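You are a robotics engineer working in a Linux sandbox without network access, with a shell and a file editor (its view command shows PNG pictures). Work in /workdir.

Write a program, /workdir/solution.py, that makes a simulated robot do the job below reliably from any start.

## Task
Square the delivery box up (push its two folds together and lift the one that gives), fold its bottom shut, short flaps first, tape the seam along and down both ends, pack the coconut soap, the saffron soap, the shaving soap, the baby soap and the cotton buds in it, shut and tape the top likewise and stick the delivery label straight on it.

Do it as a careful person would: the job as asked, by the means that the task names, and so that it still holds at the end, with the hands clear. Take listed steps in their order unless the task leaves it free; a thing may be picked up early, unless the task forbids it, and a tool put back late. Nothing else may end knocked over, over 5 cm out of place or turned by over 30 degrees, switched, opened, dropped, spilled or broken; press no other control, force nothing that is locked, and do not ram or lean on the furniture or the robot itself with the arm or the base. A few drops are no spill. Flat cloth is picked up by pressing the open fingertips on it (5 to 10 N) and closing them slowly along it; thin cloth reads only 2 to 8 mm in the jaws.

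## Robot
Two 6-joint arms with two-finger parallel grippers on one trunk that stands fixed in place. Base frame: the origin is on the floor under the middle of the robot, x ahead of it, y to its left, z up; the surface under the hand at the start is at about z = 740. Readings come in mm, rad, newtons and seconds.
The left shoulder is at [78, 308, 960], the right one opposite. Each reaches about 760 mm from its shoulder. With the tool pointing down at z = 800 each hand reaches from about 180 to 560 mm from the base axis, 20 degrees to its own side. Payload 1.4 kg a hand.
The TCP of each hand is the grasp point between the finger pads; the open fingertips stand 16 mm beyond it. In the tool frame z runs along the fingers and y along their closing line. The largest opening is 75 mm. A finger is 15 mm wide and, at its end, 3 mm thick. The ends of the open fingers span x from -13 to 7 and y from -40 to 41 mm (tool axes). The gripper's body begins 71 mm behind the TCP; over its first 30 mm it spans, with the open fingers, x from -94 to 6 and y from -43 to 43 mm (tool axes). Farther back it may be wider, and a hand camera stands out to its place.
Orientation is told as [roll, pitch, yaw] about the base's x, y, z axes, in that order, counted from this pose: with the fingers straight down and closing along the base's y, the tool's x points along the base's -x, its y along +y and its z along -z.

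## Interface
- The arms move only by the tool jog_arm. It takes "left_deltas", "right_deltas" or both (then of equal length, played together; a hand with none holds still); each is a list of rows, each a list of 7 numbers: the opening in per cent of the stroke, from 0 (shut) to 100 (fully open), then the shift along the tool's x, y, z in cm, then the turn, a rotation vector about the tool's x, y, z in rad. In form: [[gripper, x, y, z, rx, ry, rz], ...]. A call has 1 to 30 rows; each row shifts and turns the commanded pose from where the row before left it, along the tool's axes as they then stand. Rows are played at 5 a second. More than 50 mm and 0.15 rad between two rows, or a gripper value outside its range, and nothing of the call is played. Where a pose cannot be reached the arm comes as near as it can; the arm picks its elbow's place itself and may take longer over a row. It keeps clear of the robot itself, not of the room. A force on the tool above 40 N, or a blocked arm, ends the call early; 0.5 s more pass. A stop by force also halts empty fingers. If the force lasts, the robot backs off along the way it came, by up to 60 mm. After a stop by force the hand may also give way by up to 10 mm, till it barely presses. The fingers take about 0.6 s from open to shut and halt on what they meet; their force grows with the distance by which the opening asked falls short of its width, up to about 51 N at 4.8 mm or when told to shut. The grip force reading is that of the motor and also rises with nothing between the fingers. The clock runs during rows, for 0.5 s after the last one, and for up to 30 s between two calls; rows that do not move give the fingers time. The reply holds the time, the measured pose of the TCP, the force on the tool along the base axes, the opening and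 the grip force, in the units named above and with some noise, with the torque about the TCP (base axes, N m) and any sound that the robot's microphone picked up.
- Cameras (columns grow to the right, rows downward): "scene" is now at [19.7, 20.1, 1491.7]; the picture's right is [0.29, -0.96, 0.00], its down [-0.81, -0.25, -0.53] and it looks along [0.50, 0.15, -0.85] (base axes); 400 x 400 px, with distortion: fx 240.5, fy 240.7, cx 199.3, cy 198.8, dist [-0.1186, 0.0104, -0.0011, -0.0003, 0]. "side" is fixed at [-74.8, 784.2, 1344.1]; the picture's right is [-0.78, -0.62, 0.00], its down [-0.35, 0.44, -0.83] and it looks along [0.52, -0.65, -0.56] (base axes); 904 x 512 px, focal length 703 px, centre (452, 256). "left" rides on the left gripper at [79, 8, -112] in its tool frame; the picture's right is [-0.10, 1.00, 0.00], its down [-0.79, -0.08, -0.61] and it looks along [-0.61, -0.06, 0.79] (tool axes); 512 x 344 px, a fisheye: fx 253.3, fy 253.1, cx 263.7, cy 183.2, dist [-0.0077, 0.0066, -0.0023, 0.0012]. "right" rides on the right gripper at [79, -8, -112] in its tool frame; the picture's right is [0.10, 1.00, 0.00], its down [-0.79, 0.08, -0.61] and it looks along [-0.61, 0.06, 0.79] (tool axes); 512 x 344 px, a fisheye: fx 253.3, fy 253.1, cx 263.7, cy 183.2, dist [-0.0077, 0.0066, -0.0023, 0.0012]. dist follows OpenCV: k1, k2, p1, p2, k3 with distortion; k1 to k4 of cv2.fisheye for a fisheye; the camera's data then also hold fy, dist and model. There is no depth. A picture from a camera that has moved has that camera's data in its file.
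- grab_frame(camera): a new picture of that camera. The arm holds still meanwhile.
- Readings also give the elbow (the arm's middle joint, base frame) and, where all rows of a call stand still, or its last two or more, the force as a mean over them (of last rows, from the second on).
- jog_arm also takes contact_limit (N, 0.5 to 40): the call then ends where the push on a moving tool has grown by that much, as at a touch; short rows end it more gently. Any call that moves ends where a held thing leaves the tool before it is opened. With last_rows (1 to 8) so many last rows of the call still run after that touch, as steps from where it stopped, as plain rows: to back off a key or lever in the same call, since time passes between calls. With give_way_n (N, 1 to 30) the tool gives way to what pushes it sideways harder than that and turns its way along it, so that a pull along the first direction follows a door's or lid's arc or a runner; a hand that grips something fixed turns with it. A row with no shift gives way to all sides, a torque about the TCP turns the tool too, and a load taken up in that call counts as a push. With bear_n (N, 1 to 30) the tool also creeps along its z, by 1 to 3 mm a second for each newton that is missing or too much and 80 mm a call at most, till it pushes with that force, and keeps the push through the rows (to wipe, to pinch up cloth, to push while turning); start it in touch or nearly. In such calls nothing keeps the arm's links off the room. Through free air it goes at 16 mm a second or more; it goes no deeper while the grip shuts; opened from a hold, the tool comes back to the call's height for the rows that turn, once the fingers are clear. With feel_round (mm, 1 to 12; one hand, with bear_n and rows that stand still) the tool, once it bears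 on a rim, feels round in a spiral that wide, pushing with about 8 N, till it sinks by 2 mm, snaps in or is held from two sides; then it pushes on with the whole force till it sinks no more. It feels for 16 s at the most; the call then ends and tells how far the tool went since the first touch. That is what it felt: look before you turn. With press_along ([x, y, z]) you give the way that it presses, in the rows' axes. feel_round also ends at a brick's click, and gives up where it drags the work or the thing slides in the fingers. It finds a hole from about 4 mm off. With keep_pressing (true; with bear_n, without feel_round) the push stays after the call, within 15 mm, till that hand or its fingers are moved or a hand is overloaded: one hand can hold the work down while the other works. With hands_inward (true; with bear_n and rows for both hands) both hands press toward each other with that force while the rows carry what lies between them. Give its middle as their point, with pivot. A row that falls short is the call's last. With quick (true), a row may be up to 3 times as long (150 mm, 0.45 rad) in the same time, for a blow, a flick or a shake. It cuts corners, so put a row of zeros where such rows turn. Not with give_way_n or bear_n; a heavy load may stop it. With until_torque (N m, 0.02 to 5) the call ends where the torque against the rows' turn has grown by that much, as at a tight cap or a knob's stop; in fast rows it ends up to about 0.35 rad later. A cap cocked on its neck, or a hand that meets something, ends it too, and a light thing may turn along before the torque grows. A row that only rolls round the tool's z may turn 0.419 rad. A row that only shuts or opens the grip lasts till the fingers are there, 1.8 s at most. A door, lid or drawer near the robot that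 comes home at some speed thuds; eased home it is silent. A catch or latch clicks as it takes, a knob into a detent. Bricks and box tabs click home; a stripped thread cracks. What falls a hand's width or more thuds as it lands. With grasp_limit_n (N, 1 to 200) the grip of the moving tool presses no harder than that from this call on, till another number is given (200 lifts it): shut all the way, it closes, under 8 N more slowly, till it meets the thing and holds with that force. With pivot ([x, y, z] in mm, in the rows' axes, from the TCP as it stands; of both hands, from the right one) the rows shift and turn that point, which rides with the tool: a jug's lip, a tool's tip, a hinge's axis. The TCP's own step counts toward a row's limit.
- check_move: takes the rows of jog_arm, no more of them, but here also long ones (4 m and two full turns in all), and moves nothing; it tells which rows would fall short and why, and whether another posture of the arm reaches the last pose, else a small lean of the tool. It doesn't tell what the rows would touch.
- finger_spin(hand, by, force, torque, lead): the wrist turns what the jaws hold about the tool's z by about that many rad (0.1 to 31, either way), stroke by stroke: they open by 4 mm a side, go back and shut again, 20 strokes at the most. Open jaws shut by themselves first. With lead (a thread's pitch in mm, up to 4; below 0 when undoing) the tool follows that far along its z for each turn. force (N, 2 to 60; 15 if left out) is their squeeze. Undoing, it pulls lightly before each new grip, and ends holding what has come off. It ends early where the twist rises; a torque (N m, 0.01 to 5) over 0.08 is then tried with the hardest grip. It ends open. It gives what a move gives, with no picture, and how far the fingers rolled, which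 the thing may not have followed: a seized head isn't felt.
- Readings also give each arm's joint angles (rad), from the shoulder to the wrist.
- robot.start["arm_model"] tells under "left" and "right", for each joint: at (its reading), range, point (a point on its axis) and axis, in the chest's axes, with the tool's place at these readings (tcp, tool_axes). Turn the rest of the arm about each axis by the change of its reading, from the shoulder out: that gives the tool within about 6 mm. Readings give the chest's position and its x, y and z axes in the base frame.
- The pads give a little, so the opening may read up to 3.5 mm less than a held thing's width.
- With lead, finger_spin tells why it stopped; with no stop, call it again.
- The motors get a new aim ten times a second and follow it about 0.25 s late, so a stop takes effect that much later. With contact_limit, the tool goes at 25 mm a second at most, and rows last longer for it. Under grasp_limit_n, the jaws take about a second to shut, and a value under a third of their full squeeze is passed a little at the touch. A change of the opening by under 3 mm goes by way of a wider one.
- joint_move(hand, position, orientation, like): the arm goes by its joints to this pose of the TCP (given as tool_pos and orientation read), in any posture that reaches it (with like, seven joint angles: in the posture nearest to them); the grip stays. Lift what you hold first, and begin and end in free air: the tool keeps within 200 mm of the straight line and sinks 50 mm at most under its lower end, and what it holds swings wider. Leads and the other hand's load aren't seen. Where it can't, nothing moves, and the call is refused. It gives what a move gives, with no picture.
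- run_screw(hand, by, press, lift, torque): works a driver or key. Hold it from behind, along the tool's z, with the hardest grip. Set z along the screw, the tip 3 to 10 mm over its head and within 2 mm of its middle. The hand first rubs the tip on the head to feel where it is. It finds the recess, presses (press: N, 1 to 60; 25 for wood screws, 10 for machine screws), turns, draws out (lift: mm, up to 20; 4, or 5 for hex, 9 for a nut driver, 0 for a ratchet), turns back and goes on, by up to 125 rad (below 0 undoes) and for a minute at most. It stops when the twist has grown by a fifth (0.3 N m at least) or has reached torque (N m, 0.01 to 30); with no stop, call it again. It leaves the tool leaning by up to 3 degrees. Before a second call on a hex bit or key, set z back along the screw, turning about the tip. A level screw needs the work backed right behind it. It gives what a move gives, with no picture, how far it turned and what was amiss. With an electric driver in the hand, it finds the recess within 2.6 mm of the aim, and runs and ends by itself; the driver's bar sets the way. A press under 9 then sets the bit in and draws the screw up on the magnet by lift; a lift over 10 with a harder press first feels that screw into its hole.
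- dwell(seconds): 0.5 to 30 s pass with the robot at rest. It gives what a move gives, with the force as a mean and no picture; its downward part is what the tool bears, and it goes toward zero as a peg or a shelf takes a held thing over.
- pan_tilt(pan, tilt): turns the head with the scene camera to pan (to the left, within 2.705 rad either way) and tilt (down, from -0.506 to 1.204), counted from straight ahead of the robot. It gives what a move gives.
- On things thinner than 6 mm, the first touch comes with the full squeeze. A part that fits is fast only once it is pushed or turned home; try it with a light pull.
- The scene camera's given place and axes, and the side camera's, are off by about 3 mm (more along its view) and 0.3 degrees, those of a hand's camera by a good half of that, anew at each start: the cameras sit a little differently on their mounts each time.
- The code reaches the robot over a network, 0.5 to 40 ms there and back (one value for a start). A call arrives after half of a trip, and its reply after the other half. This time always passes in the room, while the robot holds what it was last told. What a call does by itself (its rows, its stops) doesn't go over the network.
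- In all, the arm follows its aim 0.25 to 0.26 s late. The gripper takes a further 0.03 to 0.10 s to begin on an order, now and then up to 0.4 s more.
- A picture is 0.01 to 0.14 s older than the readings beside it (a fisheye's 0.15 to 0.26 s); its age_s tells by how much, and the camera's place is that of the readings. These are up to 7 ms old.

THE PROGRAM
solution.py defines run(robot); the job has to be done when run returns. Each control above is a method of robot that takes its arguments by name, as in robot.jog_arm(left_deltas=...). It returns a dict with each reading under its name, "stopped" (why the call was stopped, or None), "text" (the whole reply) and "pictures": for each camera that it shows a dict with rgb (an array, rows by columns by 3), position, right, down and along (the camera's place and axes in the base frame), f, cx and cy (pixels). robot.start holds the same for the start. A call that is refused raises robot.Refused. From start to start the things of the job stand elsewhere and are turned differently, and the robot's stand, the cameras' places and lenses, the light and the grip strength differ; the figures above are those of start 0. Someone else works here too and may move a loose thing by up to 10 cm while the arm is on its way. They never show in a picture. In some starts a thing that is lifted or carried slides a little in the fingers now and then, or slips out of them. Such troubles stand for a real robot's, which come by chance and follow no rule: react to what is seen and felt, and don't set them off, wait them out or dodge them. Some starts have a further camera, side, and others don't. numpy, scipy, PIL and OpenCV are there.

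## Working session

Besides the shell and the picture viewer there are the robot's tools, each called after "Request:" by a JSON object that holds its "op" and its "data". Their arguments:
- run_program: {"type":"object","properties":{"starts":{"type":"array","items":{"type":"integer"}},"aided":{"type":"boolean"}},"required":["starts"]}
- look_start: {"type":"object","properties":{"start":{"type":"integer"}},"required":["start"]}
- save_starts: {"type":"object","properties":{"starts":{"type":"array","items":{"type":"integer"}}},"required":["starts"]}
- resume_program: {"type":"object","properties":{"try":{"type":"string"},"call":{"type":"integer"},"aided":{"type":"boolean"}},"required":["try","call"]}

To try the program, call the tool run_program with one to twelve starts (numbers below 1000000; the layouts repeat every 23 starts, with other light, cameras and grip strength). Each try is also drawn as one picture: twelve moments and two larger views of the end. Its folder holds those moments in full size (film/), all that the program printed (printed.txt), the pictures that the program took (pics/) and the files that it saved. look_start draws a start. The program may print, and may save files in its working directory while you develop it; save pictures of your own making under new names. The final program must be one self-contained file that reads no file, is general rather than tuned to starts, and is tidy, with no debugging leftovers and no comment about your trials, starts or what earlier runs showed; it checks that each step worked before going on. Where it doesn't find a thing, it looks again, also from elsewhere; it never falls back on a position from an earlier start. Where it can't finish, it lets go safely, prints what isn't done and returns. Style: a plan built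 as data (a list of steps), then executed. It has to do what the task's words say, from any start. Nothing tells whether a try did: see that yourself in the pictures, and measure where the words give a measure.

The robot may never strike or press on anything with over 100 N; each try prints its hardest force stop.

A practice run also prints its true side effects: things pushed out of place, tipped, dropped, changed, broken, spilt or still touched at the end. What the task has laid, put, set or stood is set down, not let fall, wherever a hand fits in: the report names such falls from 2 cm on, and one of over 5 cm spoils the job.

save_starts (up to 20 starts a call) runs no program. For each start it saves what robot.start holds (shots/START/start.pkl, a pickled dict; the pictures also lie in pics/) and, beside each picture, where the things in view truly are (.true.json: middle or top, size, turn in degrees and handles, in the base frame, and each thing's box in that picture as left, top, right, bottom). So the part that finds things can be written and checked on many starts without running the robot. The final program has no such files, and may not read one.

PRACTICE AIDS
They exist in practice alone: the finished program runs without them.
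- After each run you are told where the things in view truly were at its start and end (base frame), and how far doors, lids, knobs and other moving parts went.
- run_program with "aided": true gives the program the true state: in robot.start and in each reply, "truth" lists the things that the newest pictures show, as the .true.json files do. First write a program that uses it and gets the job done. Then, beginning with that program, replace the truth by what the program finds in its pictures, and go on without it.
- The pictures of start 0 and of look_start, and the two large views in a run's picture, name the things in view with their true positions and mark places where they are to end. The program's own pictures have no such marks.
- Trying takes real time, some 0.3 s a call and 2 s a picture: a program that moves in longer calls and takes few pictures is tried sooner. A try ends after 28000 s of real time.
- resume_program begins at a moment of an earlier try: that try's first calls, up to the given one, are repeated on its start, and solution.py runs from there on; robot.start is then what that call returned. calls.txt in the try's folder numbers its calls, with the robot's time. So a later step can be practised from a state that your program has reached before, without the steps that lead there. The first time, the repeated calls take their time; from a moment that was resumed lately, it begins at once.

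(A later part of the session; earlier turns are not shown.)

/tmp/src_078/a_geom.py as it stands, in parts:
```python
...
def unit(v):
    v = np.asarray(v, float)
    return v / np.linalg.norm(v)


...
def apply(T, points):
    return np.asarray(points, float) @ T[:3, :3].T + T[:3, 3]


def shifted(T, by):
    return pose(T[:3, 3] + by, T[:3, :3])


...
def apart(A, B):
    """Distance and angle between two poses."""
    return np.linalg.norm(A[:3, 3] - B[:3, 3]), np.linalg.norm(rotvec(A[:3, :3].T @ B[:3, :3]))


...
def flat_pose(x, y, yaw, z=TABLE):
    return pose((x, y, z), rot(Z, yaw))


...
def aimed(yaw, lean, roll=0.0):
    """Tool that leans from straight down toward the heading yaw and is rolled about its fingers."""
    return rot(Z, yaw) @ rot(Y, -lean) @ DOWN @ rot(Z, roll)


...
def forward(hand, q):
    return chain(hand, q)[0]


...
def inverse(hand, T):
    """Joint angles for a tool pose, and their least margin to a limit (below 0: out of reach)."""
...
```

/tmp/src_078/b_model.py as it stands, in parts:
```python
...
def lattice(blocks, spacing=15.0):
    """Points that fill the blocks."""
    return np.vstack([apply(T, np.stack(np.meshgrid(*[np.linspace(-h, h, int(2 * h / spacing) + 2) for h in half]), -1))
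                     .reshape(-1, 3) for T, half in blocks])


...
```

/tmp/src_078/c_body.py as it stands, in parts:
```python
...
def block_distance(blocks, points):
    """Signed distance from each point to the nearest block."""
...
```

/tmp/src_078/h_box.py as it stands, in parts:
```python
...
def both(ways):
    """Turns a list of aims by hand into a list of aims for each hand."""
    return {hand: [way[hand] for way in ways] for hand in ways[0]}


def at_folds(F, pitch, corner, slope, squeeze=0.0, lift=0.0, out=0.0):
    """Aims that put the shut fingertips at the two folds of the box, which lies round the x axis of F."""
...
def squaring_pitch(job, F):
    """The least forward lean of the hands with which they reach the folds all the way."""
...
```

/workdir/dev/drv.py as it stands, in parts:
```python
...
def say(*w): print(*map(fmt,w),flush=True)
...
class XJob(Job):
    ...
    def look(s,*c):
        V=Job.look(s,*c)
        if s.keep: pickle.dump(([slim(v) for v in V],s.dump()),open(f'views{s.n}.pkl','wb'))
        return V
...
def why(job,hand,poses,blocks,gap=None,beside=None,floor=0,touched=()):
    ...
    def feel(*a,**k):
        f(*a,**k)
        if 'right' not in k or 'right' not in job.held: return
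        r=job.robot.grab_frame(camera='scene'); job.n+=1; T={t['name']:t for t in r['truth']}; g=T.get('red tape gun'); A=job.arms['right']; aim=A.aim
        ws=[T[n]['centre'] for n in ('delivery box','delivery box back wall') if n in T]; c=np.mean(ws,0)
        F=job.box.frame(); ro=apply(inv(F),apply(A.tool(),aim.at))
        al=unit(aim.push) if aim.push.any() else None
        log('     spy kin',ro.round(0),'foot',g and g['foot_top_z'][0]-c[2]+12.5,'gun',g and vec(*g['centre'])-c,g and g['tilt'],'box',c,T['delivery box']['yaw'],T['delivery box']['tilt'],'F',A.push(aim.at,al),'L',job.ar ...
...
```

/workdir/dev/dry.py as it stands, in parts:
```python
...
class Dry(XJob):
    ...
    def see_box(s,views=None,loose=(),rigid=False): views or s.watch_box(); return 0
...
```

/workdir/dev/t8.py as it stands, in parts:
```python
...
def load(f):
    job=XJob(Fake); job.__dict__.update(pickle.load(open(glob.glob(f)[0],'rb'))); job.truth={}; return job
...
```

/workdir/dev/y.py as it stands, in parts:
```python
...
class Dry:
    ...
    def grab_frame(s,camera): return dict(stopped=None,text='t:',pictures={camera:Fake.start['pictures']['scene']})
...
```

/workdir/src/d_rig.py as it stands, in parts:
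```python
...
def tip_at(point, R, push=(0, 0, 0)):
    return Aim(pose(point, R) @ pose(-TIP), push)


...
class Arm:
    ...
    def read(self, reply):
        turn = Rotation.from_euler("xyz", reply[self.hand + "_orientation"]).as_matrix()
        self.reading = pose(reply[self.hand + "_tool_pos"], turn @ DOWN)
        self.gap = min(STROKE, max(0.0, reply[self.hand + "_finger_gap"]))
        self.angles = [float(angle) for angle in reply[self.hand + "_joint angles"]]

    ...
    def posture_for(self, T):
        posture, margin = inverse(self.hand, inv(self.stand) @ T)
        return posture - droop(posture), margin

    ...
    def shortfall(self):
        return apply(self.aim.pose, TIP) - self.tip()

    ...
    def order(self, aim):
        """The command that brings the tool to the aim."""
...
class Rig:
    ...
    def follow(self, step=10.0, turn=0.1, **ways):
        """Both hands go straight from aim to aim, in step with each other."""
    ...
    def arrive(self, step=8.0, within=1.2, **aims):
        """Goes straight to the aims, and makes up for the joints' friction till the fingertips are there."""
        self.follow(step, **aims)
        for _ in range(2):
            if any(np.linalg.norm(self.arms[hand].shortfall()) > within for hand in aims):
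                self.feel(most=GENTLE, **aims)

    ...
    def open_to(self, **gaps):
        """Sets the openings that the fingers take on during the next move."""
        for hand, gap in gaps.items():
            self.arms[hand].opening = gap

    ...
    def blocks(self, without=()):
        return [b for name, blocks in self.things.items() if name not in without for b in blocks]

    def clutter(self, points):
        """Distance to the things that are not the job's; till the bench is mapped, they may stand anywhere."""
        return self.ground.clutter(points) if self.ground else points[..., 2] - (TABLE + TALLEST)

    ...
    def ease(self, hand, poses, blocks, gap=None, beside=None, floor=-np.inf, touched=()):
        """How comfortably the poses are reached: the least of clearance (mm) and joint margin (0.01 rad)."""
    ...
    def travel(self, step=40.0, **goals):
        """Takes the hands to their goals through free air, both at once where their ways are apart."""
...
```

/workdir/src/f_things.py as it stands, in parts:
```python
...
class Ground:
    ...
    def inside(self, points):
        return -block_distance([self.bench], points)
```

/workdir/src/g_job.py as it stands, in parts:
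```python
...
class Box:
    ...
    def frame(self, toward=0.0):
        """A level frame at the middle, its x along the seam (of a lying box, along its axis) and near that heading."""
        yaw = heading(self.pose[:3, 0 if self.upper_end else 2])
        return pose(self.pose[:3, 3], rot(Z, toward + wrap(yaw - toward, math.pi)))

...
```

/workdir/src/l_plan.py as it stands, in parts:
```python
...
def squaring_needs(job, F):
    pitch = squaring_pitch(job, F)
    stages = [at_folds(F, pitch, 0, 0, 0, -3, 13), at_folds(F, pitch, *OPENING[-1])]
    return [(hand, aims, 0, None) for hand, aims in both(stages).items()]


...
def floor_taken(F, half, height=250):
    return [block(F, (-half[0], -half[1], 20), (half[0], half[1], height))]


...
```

```bash
cd /workdir; for s in 1 2 6; do echo == $s; awk '/^STEP 3/{p=1} /^STEP 4/{p=0} p' runs/081_start$s/log.txt | cut -c1-330; done; diff /tmp/src_078/h_box.py src/h_box.py
```

```text
== 1
STEP 3 call 108 t 174: square the box up 
   113 box 0.97 [-1 1 0 4] | err [0 0 3] c=2 
   123 box 0.92 [7 -4 0 4] | err [2 1 3] c=2 
   125 bench (1.5 1.6) 
   133 squeeze 0.00 2 ([1.7 6.0 -1.8] [-0.95 -7.0 -1.5]) ([-0.20 -2.8 0.87] [-0.19 3.3 -1.6]) 
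   134 squeeze 0.00 5 ([0.91 5.9 -0.79] [-2.0 -7.1 -2.4]) ([-0.17 -6.0 0.77] [-0.13 6.4 -1.5]) 
   135 squeeze 0.00 10 ([0.45 5.6 -0.43] [-2.5 -6.9 -2.4]) ([-0.24 -11 0.64] [0.06 11 -1.4]) 
   136 opened 10 6.3 [-0.29 -22 0.90] [0.27 20 2.8] 
   137 opened 10 6.7 [-0.33 -24 1.4] [0.38 23 2.2] 
   138 opened 10 6.8 [-0.32 -25 1.4] [0.39 24 2.0] 
   139 opened 10 7.2 [-0.31 -25 1.5] [0.39 24 2.0] 
   140 opened 10 7.2 [-0.32 -25 1.5] [0.39 24 2.0] 
   141 opened 20 11 [-0.11 -19 2.8] [-0.02 19 -0.28] 
   142 opened 20 9.4 [-0.03 -22 2.5] [0.11 22 -0.68] 
   143 opened 20 9.6 [-0.09 -25 3.3] [0.27 25 -1.2] 
   144 opened 20 11 [-0.09 -25 3.6] [0.18 25 -1.2] 
   145 opened 20 11 [-0.09 -25 3.6] [0.18 25 -1.2] 
   146 opened 30 17 [-0.04 -14 4.0] [0.24 15 -0.67] 
   147 opened 30 16 [-0.12 -17 4.5] [0.35 18 -1.4] 
   148 opened 30 16 [-0.15 -20 4.5] [0.36 21 -2.0] 
   149 opened 30 16 [-0.32 -23 5.0] [0.45 23 -2.3] 
   150 opened 30 16 [-0.32 -25 5.3] [0.54 25 -2.8] 
   150 TROUBLE the folds did not give square_box:131 square_up:106 
   157 box 0.89 [-4 -6 -1 2] | err [2 0 0] c=2 
   162 box 0.94 [0 -1 0 3] | err [2 -1 1] c=2 
   172 box 0.91 [0 -3 0 3] | err [1 2 1] c=2 
   174 bench (1.7 1.5) 
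   182 squeeze 0.00 2 ([2.0 5.1 0.28] [-1.7 -7.6 -2.5]) ([0.20 -3.1 0.75] [0.22 3.2 -1.3]) 
   183 squeeze 0.00 5 ([1.2 5.2 0.72] [-2.2 -7.9 -2.8]) ([-0.02 -6.1 0.20] [0.50 6.2 -1.3]) 
   184 squeeze 0.00 10 ([1.4 5.5 0.61] [-3.3 -8.1 -3.3]) ([-0.37 -11 -0.22] [0.92 11 -1.2]) 
   185 opened 10 6.0 [-0.43 -22 0.82] [0.26 20 2.8] 
   186 opened 20 11 [0.01 -20 2.5] [0.39 19 -1.1] 
   187 opened 20 9.5 [-0.14 -22 3.4] [0.51 22 -1.2] 
   188 opened 20 9.6 [-0.09 -25 3.6] [0.50 25 -1.9] 
   189 opened 20 11 [-0.07 -25 3.6] [0.61 25 -1.9] 
   190 opened 20 11 [-0.07 -25 3.6] [0.61 25 -1.9] 
   191 opened 30 17 [0.10 -14 4.2] [0.07 16 -0.18] 
   192 opened 30 16 [0.10 -17 4.7] [0.36 18 -1.3] 
   193 opened 30 16 [0.01 -20 5.0] [0.38 21 -1.8] 
   194 opened 30 17 [-0.02 -23 5.1] [0.55 24 -2.5] 
   195 opened 30 17 [-0.09 -25 5.8] [0.63 26 -3.1] 
   195 TROUBLE the folds did not give square_box:131 square_up:106 
   202 box 0.87 [-5 -4 -1 2] | err [-1 1 1] c=2 
   207 box 0.90 [1 0 0 2] | err [1 1 0] c=2 
   209 bench (1.8 1.4) 
   217 squeeze 0.00 2 ([1.1 6.9 1.1] [-1.5 -6.7 -1.1]) ([0.07 -3.4 -0.68] [0.32 3.8 -3.8]) 
   218 squeeze 0.00 5 ([0.37 6.7 1.0] [-1.8 -6.2 -1.3]) ([-0.18 -6.6 -1.4] [0.73 6.9 -4.5]) 
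   219 squeeze 0.00 10 ([0.68 6.5 1.7] [-1.8 -6.0 -0.98]) ([-0.20 -12 -2.8] [1.2 12 -5.1]) 
   220 opened 10 6.5 [-0.44 -21 1.1] [1.1 20 2.4] 
   221 opened 10 5.7 [-0.37 -24 1.2] [1.1 23 0.87] 
   222 opened 20 5.1 [-0.15 -19 2.1] [0.51 20 -3.3] 
   223 opened 30 3.4 [-0.11 -14 2.6] [0.65 14 -4.0] 
   224 opened 45 2.8 [0.14 -10 1.8] [0.58 7.6 -1.7] 
   225 opened 60 -5.1 [0.30 -7.3 1.2] [0.14 5.4 -2.4] 
   226 opened 75 -3.3 [-0.00 -4.2 1.6] [0.33 5.1 -1.8] 
   227 opened 90 -8.8 [0.26 -1.7 1.2] [0.02 3.8 -1.5] 
   228 opened 105 -9.4 [0.29 -2.0 0.74] [0.38 3.4 -0.65] 
   229 opened 120 -14 [0.27 -1.6 0.57] [0.08 2.1 0.18] 
   240 box 0.88 [-8 -23 -4 92] | err [2 -2 0] c=92 
   cpu 7.9 
== 2
STEP 3 call 135 t 215: square the box up 
   140 box 0.97 [-1 1 0 3] | err [1 1 1] c=2 
   150 box 0.97 [2 -5 0 3] | err [2 1 1] c=2 
   152 bench (0.65 1.8) 
   159 squeeze 0.00 2 ([0.62 5.1 0.35] [-1.1 -5.5 -1.2]) ([-0.05 -3.1 -1.6] [-0.30 4.0 -2.7]) 
   160 squeeze 0.00 5 ([0.90 5.2 0.30] [-0.91 -5.3 -1.2]) ([-0.15 -6.5 -2.7] [-0.19 7.0 -3.1]) 
   161 squeeze 0.00 10 ([0.18 4.7 0.15] [-1.1 -5.1 -1.1]) ([-0.33 -11 -3.3] [-0.12 12 -3.5]) 
   162 opened 10 2.8 [-0.00 -21 1.6] [-0.01 20 1.6] 
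   163 opened 20 7.2 [0.11 -20 2.3] [-0.17 19 -2.6] 
   164 opened 20 6.1 [0.11 -22 2.9] [-0.16 22 -2.8] 
   165 opened 20 5.9 [0.15 -25 3.4] [-0.20 25 -2.8] 
   166 opened 30 14 [-0.02 -14 5.0] [-0.63 15 -0.45] 
   167 opened 30 13 [0.36 -17 5.0] [-0.25 18 -1.8] 
   168 opened 30 13 [0.42 -20 5.7] [-0.14 21 -3.0] 
   169 opened 30 12 [0.44 -22 6.0] [-0.20 23 -3.8] 
   170 opened 30 12 [0.45 -24 6.3] [-0.24 25 -4.4] 
   171 opened 45 28 [0.14 -11 4.6] [-0.31 12 0.50] 
   172 opened 45 27 [0.22 -14 5.4] [-0.40 14 -0.63] 
   173 opened 45 27 [0.27 -16 5.9] [-0.27 18 -2.0] 
   174 opened 45 26 [0.27 -19 6.5] [-0.23 20 -2.9] 
   175 opened 45 27 [0.39 -22 6.9] [-0.20 23 -3.9] 
   175 TROUBLE the folds did not give square_box:131 square_up:106 
   182 box 0.97 [0 -4 0 2] | err [2 0 0] c=2 
   187 box 0.96 [-1 0 0 2] | err [1 0 0] c=2 
   197 box 0.97 [1 -5 0 2] | err [2 1 0] c=2 
   199 bench (0.84 1.4) 
   206 squeeze 0.00 2 ([-0.18 5.5 -0.25] [-0.83 -5.2 -0.75]) ([-0.12 -3.4 -2.0] [-0.22 4.0 -3.2]) 
   207 squeeze 0.00 5 ([-0.12 5.4 0.08] [-0.84 -5.0 -0.83]) ([-0.00 -6.6 -3.2] [-0.12 7.0 -3.8]) 
   208 squeeze 0.00 10 ([0.12 5.0 0.46] [-1.6 -4.6 -1.1]) ([0.05 -12 -4.4] [-0.24 12 -3.7]) 
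   209 opened 10 2.5 [0.05 -21 1.6] [-0.05 20 2.4] 
   210 opened 20 7.0 [0.06 -19 2.4] [-0.29 19 -0.80] 
   211 opened 20 6.4 [0.16 -22 2.8] [-0.27 22 -2.0] 
   212 opened 20 5.8 [0.19 -25 3.2] [-0.31 25 -2.3] 
   213 opened 30 15 [0.19 -14 4.2] [-0.87 15 -0.56] 
   214 opened 30 13 [0.18 -17 4.6] [-0.52 18 -2.5] 
   215 opened 30 13 [0.34 -20 4.9] [-0.37 21 -3.7] 
   216 opened 30 13 [0.46 -23 5.5] [-0.35 24 -4.2] 
   217 opened 30 12 [0.56 -24 6.1] [-0.40 26 -4.6] 
   218 opened 45 28 [0.04 -11 4.9] [-0.56 12 0.78] 
   219 opened 45 27 [0.20 -14 5.2] [-0.43 15 -2.2] 
   220 opened 45 27 [0.19 -16 5.4] [-0.42 17 -2.8] 
   221 opened 45 26 [0.37 -19 5.8] [-0.41 20 -3.5] 
   222 opened 45 27 [0.49 -22 6.0] [-0.40 23 -4.2] 
   222 TROUBLE the folds did not give square_box:131 square_up:106 
   228 box 0.97 [-2 -4 0 2] | err [1 1 0] c=2 
   233 box 0.96 [-1 0 0 2] | err [-1 1 0] c=2 
   243 box 0.96 [-1 -3 -1 2] | err [2 1 0] c=2 
   245 bench (0.63 1.2) 
   253 squeeze 0.00 2 ([1.0 5.4 0.04] [-0.88 -5.3 -0.49]) ([-0.33 -3.2 -0.61] [-0.37 3.9 -3.9]) 
   254 squeeze 0.00 5 ([1.2 4.9 0.55] [-0.94 -4.9 -0.40]) ([-0.58 -6.3 -1.6] [-0.15 6.9 -4.8]) 
   255 squeeze 0.00 10 ([0.75 4.5 0.34] [-1.1 -5.0 -0.37]) ([-0.78 -11 -2.4] [0.15 12 -5.8]) 
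   256 opened 10 2.3 [-0.30 -21 1.4] [0.29 20 1.3] 
   257 opened 20 6.8 [-0.16 -19 2.2] [0.02 19 -1.3] 
   258 opened 20 5.6 [-0.15 -22 2.6] [0.07 21 -1.6] 
   259 opened 30 15 [-0.20 -14 4.0] [-0.71 15 -0.95] 
   260 opened 30 13 [0.01 -17 4.7] [-0.41 18 -1.9] 
   261 opened 30 13 [0.09 -19 6.4] [-0.31 21 -2.6] 
   262 opened 30 13 [0.13 -22 6.9] [-0.09 24 -4.1] 
   263 opened 30 13 [0.12 -24 7.4] [-0.02 26 -4.7] 
   264 opened 45 28 [-0.06 -11 4.8] [-0.60 12 0.68] 
   265 opened 45 27 [0.31 -13 5.3] [-0.35 15 -1.7] 
   266 opened 45 27 [0.34 -16 6.1] [-0.37 18 -2.2] 
   267 opened 45 27 [0.31 -19 6.5] [-0.17 21 -3.9] 
   268 opened 45 27 [0.28 -22 7.7] [-0.06 23 -4.6] 
   268 TROUBLE the folds did not give square_box:131 square_up:106 
   275 box 0.97 [-1 -4 1 2] | err [2 1 1] c=2 
   280 box 0.95 [-1 0 0 2] | err [1 1 0] c=2 
   282 bench (0.79 1.7) 
   290 squeeze 0.00 2 ([-0.46 5.4 -0.09] [0.02 -5.5 -0.76]) ([0.21 -3.1 -1.1] [-0.07 3.7 -3.0]) 
   291 squeeze 0.00 5 ([-0.16 4.7 -0.09] [-0.37 -5.1 -0.76]) ([0.33 -6.7 -2.0] [-0.08 6.7 -3.6]) 
   292 squeeze 0.00 10 ([-0.13 4.6 -0.03] [-0.80 -5.0 -0.73]) ([0.57 -12 -3.1] [-0.10 12 -4.1]) 
   293 opened 10 2.3 [0.20 -22 1.5] [-0.55 20 1.2] 
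   294 opened 20 7.2 [0.23 -20 2.3] [-0.57 19 -1.0] 
   295 opened 20 6.2 [0.29 -22 3.1] [-0.62 21 -1.4] 
   296 opened 20 5.6 [0.37 -25 3.5] [-0.55 24 -2.1] 
   297 opened 30 14 [0.09 -14 4.4] [-0.88 15 0.21] 
   298 opened 30 13 [0.34 -17 5.2] [-0.89 18 -1.4] 
   299 opened 30 13 [0.57 -19 6.2] [-0.72 21 -2.5] 
   300 opened 30 12 [0.67 -22 6.7] [-0.65 24 -3.0] 
   301 opened 30 13 [0.86 -24 6.9] [-0.73 26 -3.5] 
   302 opened 45 28 [0.30 -11 5.6] [-0.75 12 0.47] 
   303 opened 45 27 [0.44 -14 5.2] [-0.58 15 -1.1] 
   304 opened 45 27 [0.66 -16 6.0] [-0.56 18 -2.0] 
   305 opened 45 26 [0.70 -19 7.2] [-0.51 21 -3.0] 
   306 opened 45 27 [0.99 -22 7.3] [-0.60 23 -3.4] 
   306 TROUBLE the folds did not give square_box:131 square_up:106 
FAILED step 3 call 306: Trouble('the folds did not give') attempt:230 square_box:131 square_up:106 
== 6
STEP 3 call 154 t 230: square the box up 
   159 box 0.98 [-1 1 0 3] | err [-1 2 2] c=2 
   169 box 0.97 [1 1 1 3] | err [1 3 2] c=2 
   171 bench (1.6 3.0) 
   179 squeeze 5.0 2 ([3.8 5.2 3.3] [-4.5 -6.3 -5.9]) ([-0.55 -2.6 -0.34] [0.72 2.8 0.04]) 
   180 squeeze 5.0 5 ([2.9 4.9 1.4] [-5.8 -6.4 -5.0]) ([-1.5 -5.7 -0.67] [1.5 5.3 0.78]) 
   181 squeeze 5.0 10 ([3.3 4.7 -0.28] [-4.7 -6.4 -3.3]) ([-2.6 -11 -0.69] [2.9 10 0.78]) 
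   182 opened 10 4.1 [-4.9 -20 2.5] [3.9 19 3.7] 
   183 opened 20 8.9 [-3.7 -19 2.6] [3.7 18 0.26] 
   184 opened 20 7.5 [-4.5 -22 2.3] [4.3 21 -0.16] 
  ! 185 jog_arm stopped in row 2 (left hand): the arm was blocked (hand on something outside); the commanded pose is now the measured one [-0.14 -0.01 0.02 0.15 -0.50 -0.14] [0.10 -0.03 -0.05 -0.36 0.37 0.13] 
   187 TROUBLE stopped in row 2 (left hand): the arm was blocked (hand on something outside); the commanded pose is now the measured one square_box:131 square_up:101 follow:209 play:183 
   194 box 0.98 [-3 -5 -2 3] | err [1 2 1] c=2 
   199 box 0.97 [-1 -1 0 3] | err [0 1 2] c=2 
   201 bench (1.1 2.7) 
   209 squeeze 15 2 ([3.2 5.0 1.9] [-2.9 -7.3 -2.7]) ([-0.40 -3.0 -1.0] [1.1 2.7 -0.83]) 
   210 squeeze 15 5 ([3.4 4.7 1.9] [-3.6 -6.6 -2.9]) ([-1.4 -5.8 -1.4] [2.1 5.7 -1.0]) 
   211 squeeze 15 10 ([3.5 4.3 2.0] [-5.0 -6.6 -3.9]) ([-2.6 -11 -2.0] [3.5 10 -0.91]) 
  ! 212 jog_arm stopped in row 6 (left hand): the arm was blocked (hand on something outside); the commanded pose is now the measured one [-0.12 0.01 0.02 0.16 -0.42 -0.12] [0.09 -0.04 -0.07 -0.33 0.32 0.12] 
   214 TROUBLE stopped in row 6 (left hand): the arm was blocked (hand on something outside); the commanded pose is now the measured one square_box:131 square_up:101 follow:209 play:183 
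   222 box 0.98 [-1 -1 -1 2] | err [1 2 0] c=2 
   227 box 0.98 [0 0 0 2] | err [1 2 0] c=2 
   229 bench (1.4 2.8) 
   237 squeeze 15 2 ([4.5 5.9 1.1] [-3.2 -6.0 -3.0]) ([-0.77 -3.0 -0.77] [1.4 3.2 -2.0]) 
   238 squeeze 15 5 ([3.7 5.2 1.6] [-3.5 -5.6 -2.9]) ([-1.9 -5.8 -1.0] [2.2 5.7 -2.0]) 
   239 squeeze 15 10 ([3.1 4.5 2.1] [-4.7 -5.7 -3.9]) ([-2.8 -11 -1.9] [3.5 10 -1.7]) 
  ! 240 jog_arm stopped in row 6 (right hand): the arm was blocked (hand on something outside); the commanded pose is now the measured one [-0.11 0.01 0.02 0.16 -0.45 -0.12] [0.08 -0.05 -0.06 -0.35 0.33 0.11] 
   242 TROUBLE stopped in row 6 (right hand): the arm was blocked (hand on something outside); the commanded pose is now the measured one square_box:131 square_up:101 follow:209 play:183 
   250 box 0.98 [0 -1 -1 2] | err [1 1 0] c=2 
   255 box 0.98 [0 0 0 3] | err [1 1 1] c=2 
   265 box 0.98 [-2 -6 -2 3] | err [1 2 1] c=2 
   267 bench (0.96 2.2) 
   275 squeeze 15 2 ([5.0 6.2 2.5] [-3.1 -5.8 -1.7]) ([-0.88 -2.9 -0.84] [1.4 3.7 -3.2]) 
   276 squeeze 15 5 ([4.9 5.1 3.1] [-3.7 -5.4 -2.1]) ([-1.8 -5.9 -1.7] [2.4 6.4 -3.7]) 
   277 squeeze 15 10 ([4.6 4.8 2.9] [-4.2 -5.5 -2.4]) ([-2.8 -11 -2.7] [3.7 11 -4.0]) 
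  ! 278 jog_arm stopped in row 7 (left hand): the arm was blocked (hand on something outside); the commanded pose is now the measured one [-0.12 0.01 0.01 0.16 -0.44 -0.12] [0.08 -0.05 -0.07 -0.35 0.31 0.11] 
   280 TROUBLE stopped in row 7 (left hand): the arm was blocked (hand on something outside); the commanded pose is now the measured one square_box:131 square_up:101 follow:209 play:183 
FAILED step 3 call 280: Stopped('stopped in row 7 (left hand): the arm was blocked (hand on something outside); the commanded pose is now the measured one') attempt:230 square_box:131 square_up:101 follow:209 play:183 
```

```bash
cd /workdir; grep -h "blocked" runs/0[5-8]*/log.txt | grep '!' | cut -c1-60,150-260 | tail -20; grep -l blocked runs/*/log.txt runs/*/printed.txt; head -c 600 runs/081_start6/calls.txt; sed -n '183,187p;211,214p' runs/081_start6/calls.txt | cut -c1-900; for s in 1 2 3 5 6; do echo == $s; grep -E "bench|opened (10|20|30) |squeeze" runs/078_start$s/log.txt | head -7| cut -c1-200; done
```

```text
  ! 863 jog_arm stopped in row 2 (right hand): the arm was b
  ! 789 jog_arm stopped in row 5 (left hand): the arm was bl0.08 0.36 -0.04 -0.00] 
  ! 819 jog_arm stopped in row 4 (right hand): the arm was b1 0.11 0.06 -0.06 0.02 -0.03] 
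  ! 795 jog_arm stopped in row 1 (left hand): the arm was bl0.09 0.30 -0.00 0.02] [0.00 -0.01 0.03 0.02 0.02 0.01] 
  ! 185 jog_arm stopped in row 2 (left hand): the arm was bl1 0.02 0.15 -0.50 -0.14] [0.10 -0.03 -0.05 -0.36 0.37 0.13] 
  ! 212 jog_arm stopped in row 6 (left hand): the arm was bl 0.02 0.16 -0.42 -0.12] [0.09 -0.04 -0.07 -0.33 0.32 0.12] 
  ! 240 jog_arm stopped in row 6 (right hand): the arm was b1 0.02 0.16 -0.45 -0.12] [0.08 -0.05 -0.06 -0.35 0.33 0.11] 
  ! 278 jog_arm stopped in row 7 (left hand): the arm was bl 0.01 0.16 -0.44 -0.12] [0.08 -0.05 -0.07 -0.35 0.31 0.11] 
runs/072_start0/log.txt
runs/078_start1/log.txt
runs/078_start3/log.txt
runs/081_start6/log.txt
runs/023_start4/printed.txt
runs/037_start4/printed.txt
runs/044_start4/printed.txt
runs/046_start4/printed.txt
runs/072_start0/printed.txt
1 3.7 s jog_arm
2 4.8 s pan_tilt
3 4.8 s grab_frame
4 12.6 s jog_arm
5 13.9 s dwell
6 13.9 s grab_frame
7 17.1 s jog_arm
8 18.4 s dwell
9 18.4 s grab_frame
10 22.0 s jog_arm
11 23.4 s dwell
12 23.4 s grab_frame
13 25.7 s jog_arm
14 27.0 s dwell
15 27.0 s grab_frame
16 29.6 s jog_arm
17 31.0 s dwell
18 31.0 s grab_frame
19 34.2 s jog_arm
20 35.5 s dwell
21 35.6 s grab_frame
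22 38.2 s jog_arm
23 39.5 s dwell
24 39.5 s grab_frame
25 42.2 s jog_arm
26 43.5 s dwell
27 43.5 s grab_frame
28 50.2 s jog_arm
29 51.1 s jog_arm
30 51.2 s grab_frame
31 61.6 s jog_arm
32 62.8 s jog_arm
33 64.1 s dwell
34 64183 273.8 s jog_arm
184 274.7 s jog_arm
185 276.2 s jog_arm
186 276.9 s joint_move
187 277.7 s joint_move
211 303.3 s jog_arm
212 305.7 s jog_arm
213 306.4 s joint_move
214 307.2 s joint_move
== 1
   116 bench (1.1 1.3) 
   121 opened 10 5.6 [0.03 -21 1.2] [0.22 20 1.3] 
   122 opened 20 5.8 [-0.02 -19 3.0] [0.31 20 -3.4] 
   123 opened 30 5.4 [-0.13 -14 3.3] [0.06 15 -3.3] 
== 2
   153 bench (0.93 2.4) 
   158 opened 10 2.7 [0.34 -21 0.88] [0.25 20 0.25] 
   159 opened 20 7.0 [0.29 -19 1.9] [-0.20 19 -2.1] 
   160 opened 20 5.8 [0.35 -22 2.2] [-0.20 22 -2.4] 
   161 opened 30 14 [0.08 -14 4.1] [-0.71 16 -1.5] 
   162 opened 30 13 [0.32 -16 4.5] [-0.53 19 -2.3] 
   163 opened 30 13 [0.36 -19 5.0] [-0.50 21 -2.7] 
== 3
   138 bench (1.7 0.78) 
   143 opened 10 2.5 [1.8 -21 0.32] [-1.1 19 1.8] 
   144 opened 20 3.6 [1.9 -19 1.2] [-0.94 19 -1.6] 
   145 opened 30 4.1 [1.5 -14 2.5] [-0.36 14 -2.5] 
== 5
   137 bench (-0.22 1.9) 
   142 opened 10 1.9 [-0.04 -20 1.9] [0.05 19 1.4] 
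   143 opened 20 1.2 [-0.04 -19 2.8] [-0.06 19 -4.4] 
   144 opened 30 2.6 [-0.05 -14 3.5] [-0.04 14 -2.8] 
== 6
   135 bench (1.1 2.2) 
   140 opened 10 -224 [-0.27 0.76 1.5] [-0.13 0.26 0.72] 
   163 bench (0.92 2.2) 
   168 opened 10 -222 [-0.27 0.48 0.80] [0.02 0.56 0.32] 
   191 bench (0.87 2.4) 
   196 opened 10 -225 [-0.27 -0.11 0.15] [-0.32 0.03 0.56] 
   219 bench (0.82 2.3) 
```

```bash
cd /workdir; cat dev/t8.py | head -30; grep -h "blocked" runs/07*/log.txt | grep '!' | cut -c1-50,135-260; cat > /tmp/q.py <<'E'
from t8 import *
for run,x,y,yaw,pitch,f in (('081_start6',None,0,0,5,22),('081_start6',None,0,0,5,25),('081_start6',480,100,-5,15,21),('081_start1',None,0,0,0,25),('081_start2',None,0,0,0,25),('081_start3',None,0,0,0,25),('081_start13',None,0,0,5,25)):
    job=load(f'/workdir/runs/{run}/ck3.pkl'); F=job.stations['squaring'] if x is None else flat_pose(x,y,yaw*DEG)
    say(run,F,f,squaring_pitch(job,F)/DEG)
    for h,aim in at_folds(F,pitch*DEG,20,0,f).items():
        a=job.arms[h]; c=a.order(aim); q=a.posture_for(aim.pose)[0]; qc=inverse(h,c)[0]; lag=(qc-q+a.zeros)/(1+UNREAD_FLEX); m=forward(h,qc-lag)
        say('  ',h,lag,apart(c,m),qc,c[:3,3])
E
dev/py /tmp/q.py
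```

```text
"""offline: stations and make_room plans on the surveyed layouts"""
import sys; sys.path.insert(0,'/workdir/dev')
import drv; from drv import *
drv.log=say
class Fake: start=pickle.load(open('/workdir/shots/4/start.pkl','rb'))
def fake(k):
    P,G,A=pickle.load(open(f'/tmp/sc{k}.pkl','rb')); job=XJob(Fake); job.truth={}; job.ground=G; job.things['room']=G.beyond
    for n,T in P.items(): job.put(n,T) if n!='box' else job.put_box(Box(T@LYING,FLAT))
    return job
if __name__=='__main__':
  for k in eval(sys.argv[1]):
    job=fake(k); t=time.time(); job.note=lambda *w:print(*map(fmt,w[1:]),end=' | '); print(k,fmt(job.box.frame()),end=' '); plan_stations(job); label_approach(job)
    print([n[:3] for n in GOODS if job.spare(lattice(job.things[n])).min()<0],round(time.time()-t))
def load(f):
    job=XJob(Fake); job.__dict__.update(pickle.load(open(glob.glob(f)[0],'rb'))); job.truth={}; return job
def views(run,n):
    "the job as it was at that look, and the views"
    D=sorted(glob.glob(f'/workdir/runs/{run}*'))[0]; job=load(sorted(glob.glob(D+'/ck*.pkl'),key=os.path.getmtime)[-1]); V,d=pickle.load(open(f'{D}/views{n}.pkl','rb')); job.__dict__.update(d); return job,[fat(v) for v in V]
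def draw(V,blocks,screens=(),size=420,out='/workdir/view/a.jpg',zoom=None):
    ims=[]
    for v in V:
        o=Outline(v,blocks,screens,4.); p=v.project(corners(blocks)); c=(p.min(0)+p.max(0))/2; s=zoom or size/(1.5*np.ptp(p,axis=0).max()+10)
        M=np.array([[s,0,size/2-s*c[0]],[0,s,size/2-s*c[1]]]); im=cv2.warpAffine(v.rgb,M,(size,size),flags=cv2.INTER_CUBIC); im=(255*(im/255.)**.75).astype(np.uint8)
        for q,k in zip(o.pixels,o.outer): cv2.circle(im,tuple((M@np.r_[q,1]).round().astype(int).tolist()),1,(0,255,0) if k else (255,255,0),-1)
        ims.append(im)
    cv2.imwrite(out,np.hstack(ims)[...,::-1])
def face_pics(job,V,face,scale=2):
    F=job.box.frame(); ims=[]
    a,b=np.meshgrid(np.arange(120,-120,-1/scale) if face=='top' else np.arange(70,-50,-1/scale),np.arange(60,-60,-1/scale),indexing='ij')
    P=np.dstack([a,b,0*a+LID] if face=='top' else [0*a+(END if face=='far' else -END),b,a])
  ! 863 jog_arm stopped in row 2 (right hand): the.32 0.34] 
  ! 789 jog_arm stopped in row 5 (left hand): the one [0.00 0.08 0.08 0.36 -0.04 -0.00] 
  ! 819 jog_arm stopped in row 4 (right hand): the.02 0.01] [-0.01 0.11 0.06 -0.06 0.02 -0.03] 
  ! 795 jog_arm stopped in row 1 (left hand): the one [0.00 0.05 0.09 0.30 -0.00 0.02] [0.00 -0.01 0.03 0.02 0.02 0.01] 
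081_start6 <510 89 -13> 22 15
   left [-0.11 -0.00 0.01 0.13 -0.39 -0.11] (127 0.43) [-0.15 1.2 0.90 1.1 -0.69 0.11] [495 133 794]
   right [0.09 -0.01 -0.04 -0.28 0.26 0.09] (113 0.41) [0.44 0.84 1.3 0.42 0.53 0.82] [490 28 857]
081_start6 <510 89 -13> 25 15
   left [-0.13 -0.01 0.01 0.14 -0.45 -0.12] (144 0.49) [-0.16 1.2 0.90 1.1 -0.74 0.10] [487 119 802]
   right [0.10 -0.01 -0.04 -0.32 0.30 0.11] (128 0.47) [0.46 0.84 1.3 0.38 0.57 0.84] [490 41 867]
081_start6 <480 100 -5> 21 0.00
   left [-0.10 -0.01 0.00 0.06 -0.38 -0.10] (109 0.42) [-0.08 0.75 1.7 0.44 -0.68 -0.02] [457 163 794]
   right [0.09 -0.00 -0.03 -0.22 0.28 0.09] (108 0.39) [0.50 0.73 1.6 0.26 0.48 0.77] [458 34 852]
081_start1 <401 126 -1> 25 0.00
   left [-0.10 -0.01 0.01 0.08 -0.45 -0.12] (112 0.46) [-0.00 0.76 1.7 0.81 -0.76 -0.01] [381 184 807]
   right [0.09 -0.01 -0.04 -0.27 0.32 0.11] (114 0.44) [0.57 0.74 1.5 0.39 0.69 0.60] [396 62 862]
081_start2 <350 48 0> 25 0.00
   left [-0.08 -0.02 -0.02 -0.07 -0.45 -0.12] (105 0.46) [-0.23 0.56 2.0 0.37 -0.74 -0.24] [350 109 808]
   right [0.08 -0.00 -0.03 -0.19 0.36 0.11] (97 0.41) [0.39 0.50 2.0 0.34 0.75 0.50] [356 -39 856]
081_start3 <406 160 3> 25 0.00
   left [-0.09 -0.00 0.01 0.11 -0.45 -0.12] (113 0.47) [0.09 0.73 1.8 0.75 -0.72 0.04] [384 221 799]
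   right [0.11 -0.00 -0.03 -0.26 0.33 0.11] (117 0.43) [0.61 0.90 1.2 0.56 0.71 0.67] [404 101 863]
081_start13 <460 89 0> 25 0.00
   left [-0.10 -0.02 -0.01 -0.00 -0.45 -0.12] (120 0.47) [-0.13 0.75 1.7 0.53 -0.71 -0.16] [438 134 806]
   right [0.11 0.00 -0.02 -0.19 0.36 0.11] (116 0.42) [0.45 0.85 1.3 0.55 0.73 0.46] [443 25 854]
```

```bash
cd /workdir; grep -h "station squaring\|station laying" runs/081*/log.txt; cat > /tmp/q.py <<'E'
from t8 import *
job=load(f'/workdir/runs/081_start6/ck1.pkl')
say(job.places['feeder'],job.places['gun'],job.box.frame(),[ (x,job.ground.inside(vec(x,100,740)[None])[0]) for x in (250,300,350)])
solids = job.blocks(["box", "table", *GOODS])
for v in ((510,89,-13),(430,100,0),(430,130,0),(400,100,0),(460,100,0)):
    F=flat_pose(v[0],v[1],v[2]*DEG); pts=lattice(floor_taken(F,(122,171),150),45)
    say(v,block_distance(solids, pts).min(), job.clutter(pts).min(), job.ground.inside(pts).min()+51,[why(job,h,a,solids,g,None,0,FIXED['table']) for h,a,g,c in squaring_needs(job,F)],[job.ease(h,a,solids,g,None,-99,FIXED['table']) for h,a,g,c in squaring_needs(job,F)])
E
dev/py /tmp/q.py; cat src/c_body.py | sed -n 1,50p
```

```text
   56 station laying 16 [400 100 0.00] 
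   56 station squaring 11 [401 126 -0.53] 
   57 station laying 15 [455 99 0.16] 
   57 station squaring 13 [460 89 0.50] 
   57 station laying 14 [401 63 0.09] 
   57 station squaring 10 [350 48 0.25] 
   56 station laying 16 [400 100 0.00] 
   56 station squaring 8.0 [406 160 3.3] 
   57 station laying 14 [348 123 2.0] 
   57 station squaring 13 [346 104 0.43] 
   57 station laying 15 [454 92 -0.10] 
   57 station squaring 6.4 [510 89 -13] 
<541 -214 -6> <794 -180 -67> <472 17 4> ((250 -123) (300 -73) (350 -23))
(510 89 -13) 54 160 30 (l 62:reach 37:reach r 18:feeder/37 98:trunk/64) (37 18)
(430 100 0) 84 146 -15 (l 78:clutter/82 76:q5 r 15:feeder/41 85:reach) (76 15)
(430 130 0) 114 119 -15 (l 54:clutter/82 67:q4 r 37:feeder/41 74:reach) (54 37)
(400 100 0) 84 160 -45 (l 84:touched/44 77:q5 r 32:feeder/41 90:q5) (77 32)
(460 100 0) 83 137 15 (l 65:clutter/82 72:q4 r 5:feeder/41 58:reach) (65 5.2)
from b_model import *

# ----------------------------------------------------------------------------------------------
# The arm as a set of balls, for keeping clear of things
# ----------------------------------------------------------------------------------------------


def beads(start, end, count):
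    return np.linspace(start, end, count)


ARM_BALLS = {
    1: beads((0, 0, 60, 42), (0, 0, 264, 46), 5),
    2: beads((30, 0, 55, 42), (215, 0, 60, 34), 6),
    3: np.array([(0, 14, 0, 36), (0, -14, 0, 36), (35, 0, 55, 32), (74, 0, 48, 32), (74, 0, 72, 31),
                 *[(*(vec(74, 0) + 16 * level(k * 60 * DEG)[:2]), 89, 15) for k in range(6)]]),
}
HAND_BALLS = np.vstack([
    beads((-44, 0, -118, 35), (-44, 0, -175, 36), 3),
    *[beads((x, -31, -86, 16), (x, 31, -86, 16), 4) for x in (-81, -56, -32, -7)],
    beads((0, 0, -130, 8), (64, 0, -124, 9), 5), (85, 8, -120, 17), (85, -8, -120, 17),
])
FINGER_BALLS = np.vstack([
    (-4, 0, 13, 3), (4, 0, 13, 3), (3, 1, 5, 4), (-7, 1, 5, 4), beads((2, 2, -4, 5), (-12, 2, -4, 5), 2),
    beads((1, 3, -15, 6), (-18, 3, -15, 6), 3), beads((0, 5, -28, 7), (-28, 5, -28, 7), 3),
    beads((-2, 8, -42, 9), (-41, 8, -42, 9), 3), beads((-5, 14, -59, 13), (-78, 14, -64, 13), 4),
])


def turns(axis, angles):
    K = np.cross(np.eye(3), axis)
    return np.eye(3) + np.sin(angles)[:, None, None] * K + (1 - np.cos(angles))[:, None, None] * (K @ K)


def hand_balls(gap, carried=None):
    """Balls of the gripper in the tool frame, the fingers first."""
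    finger = FINGER_BALLS + (0, gap / 2, 0, 0)
    return np.vstack([finger, finger * (1, -1, 1, 1), HAND_BALLS] + ([] if carried is None else [carried]))


def arm_balls(hand, postures, tool_balls):
    """Centres (posture, ball, 3) and radii of the tool's and the links' balls."""
    angles = np.atleast_2d(postures) - JOINT_ZERO
    p, R = np.tile(arm_base(hand), (len(angles), 1)), np.eye(3)
    centres = []
    for joint, (axis, link) in enumerate(zip(JOINT_AXES, LINKS)):
        R = R @ turns(axis, angles[:, joint])
        if joint in ARM_BALLS:
            centres.append(p[:, None] + ARM_BALLS[joint][:, :3] @ R.transpose(0, 2, 1))
        p = p + R @ link
```

```bash
cd /workdir; cat > dev/sq.py <<'E'
from drv import *
def folds(F,pitch,tl,tr,hl,hr,corner,squeeze=0.,out=0.,lift=0.):
    left=LENGTH*Y; right=WIDTH*vec(0,-math.cos(corner*DEG),math.sin(corner*DEG))
    foot=vec(0,-(left+right)[1]/2,TABLE-F[2,3]+lift+7*math.sin(pitch)); A={}
    for (hand,s),fold,t,h in zip(SIDE.items(),(left,right),(tl,tr),(hl,hr)):
        R=rot(X,-s*t*DEG)@aimed(0,pitch)
        A[hand]=tip_at(apply(F,foot+fold+s*out*Y+h*Z),F[:3,:3]@R,F[:3,:3]@unit(right-left)*s*squeeze)
    return A
def truth(job):
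    r=job.robot.grab_frame(camera='scene'); T={t['name']:t for t in r['truth']}
    return [T[n]['now'] if 'back' not in n else 180-T[n]['now'] for n in T if n.endswith('wall') and 'now' in T[n]][0]
def trial(job,F,pitch,tl,tr,HS,force=23):
    job.open_to(left=0,right=0)
    job.travel(**folds(F,pitch,tl,tr,0,0,0,0,11,25))
    t={h:Aim(a.pose,-5*Z) for h,a in folds(F,pitch,tl,tr,0,0,0,0,11).items()}
    job.follow(5,**t); e=[(job.arms[h].tip()-apply(a.pose,TIP))[2] for h,a in t.items()]
    say('tilt',tl,tr,'bench',e)
    for hl,hr in HS:
        f=lambda *a,**k: folds(F,pitch,tl,tr,hl+e[0],hr+e[1],*a,**k)
        try:
            job.arrive(4,**f(2,out=6)); job.arrive(4,**f(2,out=2))
            job.feel(4,**f(2,3,out=-3)); job.feel(4,**f(2,10,out=-3))
            s=[-a.shortfall()[2] for a in job.arms.values()]; d=lambda: math.dist(*[a.tip() for a in job.arms.values()])
            job.follow(8,.04,**f(2,force)); d0=d(); c0=truth(job)
            job.follow(8,.04,**f(11,force)); c=truth(job)
            say(hl,hr,'sag',s,'corner',c0,c,'d',round(d0,1),d()-d0)
            job.follow(8,.04,**both([f(2,5),f(2,0)]))
            mid=np.mean([a.tip() for a in job.arms.values()],0); F=shifted(F,F[:3,1]*((mid-F[:3,3])@F[:3,1]))
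            job.follow(8,.04,**f(2,0,8))
        except Trouble as x: say(hl,hr,x); return F
    job.follow(**folds(F,pitch,tl,tr,0,0,0,0,11,25))
    return F
def go(robot,run,n):
    job=XJob(robot); job.truth={}; job.keep=False
    job.__dict__.update(pickle.load(open(f'/workdir/runs/{run}/ck3.pkl','rb'))); job.__dict__.update(pickle.load(open(f'/workdir/runs/{run}/views{n}.pkl','rb'))[1]); job.keep=False
    for a in job.arms.values(): a.read(robot.start)
    job.see_box(job.look('scene','left','right'),rigid=True)
    return job
E
cat > solution.py <<'E'
import sys; sys.path.insert(0,'/workdir/dev')
for m in ('drv','sq'): sys.modules.pop(m,None)
from sq import *
def run(robot):
    job=go(robot,'081_start2',150)
    for tl,tr in ((35,35),(25,25),(15,15)):
        trial(job,job.box.frame(),0,tl,tr,[(1,-4),(1,-2),(1,0),(1,2),(3,-2),(3,0)])
        job.see_box()
E
```

```text
(no output)
```

Request:
{"op": "resume_program", "data": {"try": "081_start2", "call": 150, "aided": true}}

```text
start 2: the program ran to its end; ended at 495 s after 269 calls; force stops 0; side effects: none; picture: runs/082_start2/film.png
truly, at the start (base frame, mm): delivery box middle [360.0, 50.0, 742.0], turned -90.0 degrees; coconut soap middle [253.0, 331.0, 766.0], turned -146.0 degrees; delivery box inside top [315.0, 50.0, 813.0], turned -90.0 degrees; saffron soap middle [289.0, 202.0, 766.0], turned -11.0 degrees; shaving soap middle [432.0, 225.0, 760.0], turned -2.0 degrees; baby soap middle [539.0, 99.0, 764.0], turned -176.0 degrees; cotton buds middle [503.0, 281.0, 762.0], turned -71.0 degrees; delivery label middle [263.0, -285.0, 815.0], turned -90.0 degrees; delivery box back bottom flap middle [274.0, -90.0, 751.0], turned to 0.0 degrees (shut 90.0,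 open 0.0); delivery box back wall middle [360.0, -90.0, 751.0], turned to 178.0 degrees (shut 90.0, open 0.0); delivery box front bottom flap middle [274.0, 50.0, 742.0], turned to 0.0 degrees (shut 90.0, open 0.0); delivery box left bottom flap middle [278.0, 80.0, 748.0], turned to 0.0 degrees (shut 90.0, open 0.0); delivery box left wall middle [360.0, 80.0, 748.0], turned to 2.0 degrees (shut 90.0, open 0.0); delivery box back top flap middle [446.0, -90.0, 751.0], turned to 0.0 degrees (shut 90.0, open 0.0); label feeder middle [301.0, -285.0, 777.0], turned -90.0 degrees; delivery box front top flap middle [446.0, 50.0, 742.0], turned to 0.0 degrees (shut 90.0, open 0.0)
truly, at the end (base frame, mm): delivery box middle [352.0, 23.0, 742.0], turned -91.0 degrees; coconut soap middle [253.0, 331.0, 766.0], turned -146.0 degrees; delivery box inside top [308.0, 24.0, 813.0], turned -91.0 degrees; saffron soap middle [267.0, 258.0, 766.0], turned 19.0 degrees; shaving soap middle [349.0, 331.0, 760.0], turned 64.0 degrees; baby soap middle [244.0, 430.0, 764.0], turned 126.0 degrees; cotton buds middle [503.0, 281.0, 762.0], turned -71.0 degrees; delivery label middle [263.0, -285.0, 815.0], turned -90.0 degrees; label feeder middle [301.0, -285.0, 777.0], turned -90.0 degrees; delivery box back wall middle [350.0, -117.0, 751.0], turned to 178.0 degrees (shut 90.0, open 0.0); delivery box back bottom flap middle [263.0, -115.0, 751.0], turned to 0.0 degrees (shut 90.0, open 0.0); delivery box right top flap middle [431.0, -149.0, 744.0], turned to 0.0 degrees (shut 90.0, open 0.0); delivery box left bottom flap middle [271.0, 55.0, 748.0], turned to 0.0 degrees (shut 90.0, open 0.0); delivery box left wall middle [353.0, 53.0, 748.0], turned to 2.0 degrees (shut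 90.0, open 0.0); delivery box back top flap middle [436.0, -118.0, 751.0], turned to 0.0 degrees (shut 90.0, open 0.0); delivery box front bottom flap middle [266.0, 25.0, 742.0], turned to 0.1 degrees (shut 90.0, open 0.0)
truly, parts that move: delivery box back bottom flap turns from 90 (shut) to 0 (open) degrees: 0 at the start, 0 to 0 on the way, 0 at the end; delivery box back wall turns from 90 (shut) to 0 (open) degrees: 178 at the start, 178 to 178 on the way, 178 at the end; delivery box front bottom flap turns from 90 (shut) to 0 (open) degrees: 0 at the start, 0 to 0.1 on the way, 0.1 at the end; delivery box left bottom flap turns from 90 (shut) to 0 (open) degrees: 0 at the start, 0 to 0 on the way, 0 at the end; delivery box left wall turns from 90 (shut) to 0 (open) degrees: 2 at the start, 2 to 2 on the way, 2 at the end; delivery box back top flap turns from 90 (shut) to 0 (open) degrees: 0 at the start, 0 to 0 on the way, 0 at the end; delivery box front top flap turns from 90 (shut) to 0 (open) degrees: 0 at the start, 0 to 0 on the way, 0 at the end; delivery box left top flap turns from 90 (shut) to 0 (open) degrees: 0 at the start, 0 to 0 on the way, 0 at the end
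tilt 35 35 bench (1.2 30)
1 -4 sag (18 18) corner 2.0 2.0 d 207 -2.5
1 -2 sag (18 19) corner 2.0 2.0 d 206 0.23
1 0 sag (18 20) corner 2.0 2.0 d 206 -2.4
1 2 sag (19 18) corner 2.0 2.0 d 207 1.1
3 -2 sag (17 19) corner 2.0 2.0 d 206 -0.45
3 0 sag (18 19) corner 2.0 2.0 d 207 -0.32
tilt 25 25 bench (1.2 15)
1 -4 sag (18 19) corner 2.0 2.0 d 178 -1.8
1 -2 sag (18 17) corner 2.0 2.0 d 179 -1.3
1 0 sag (16 15) corner 2.0 2.0 d 180 -2.9
1 2 sag (16 18) corner 2.0 2.0 d 180 -2.4
3 -2 sag (18 18) corner 2.0 2.0 d 178 -2.3
3 0 sag (18 18) corner 2.0 2.0 d 178 -0.96
tilt 15 15 bench (1.0 18)
1 -4 sag (17 12) corner 2.0 2.0 d 146 -1.5
1 -2 sag (12 12) corner 2.0 2.0 d 147 -0.91
1 0 sag (16 14) corner 2.0 2.0 d 147 -0.02
1 2 sag (14 11) corner 2.0 2.0 d 148 -0.55
3 -2 sag (18 15) corner 2.0 2.0 d 146 0.84
3 0 sag (14 12) corner 2.0 2.0 d 148 -0.49
```

```bash
cd /workdir; sed -i "s/'081_start2',150/'081_start1',123/" solution.py; sed -i "s/    say('tilt',tl,tr,'bench',e)/    say('tilt',tl,tr,'bench',e); e=np.clip(e,-4,4)/" dev/sq.py
```

```text
(no output)
```

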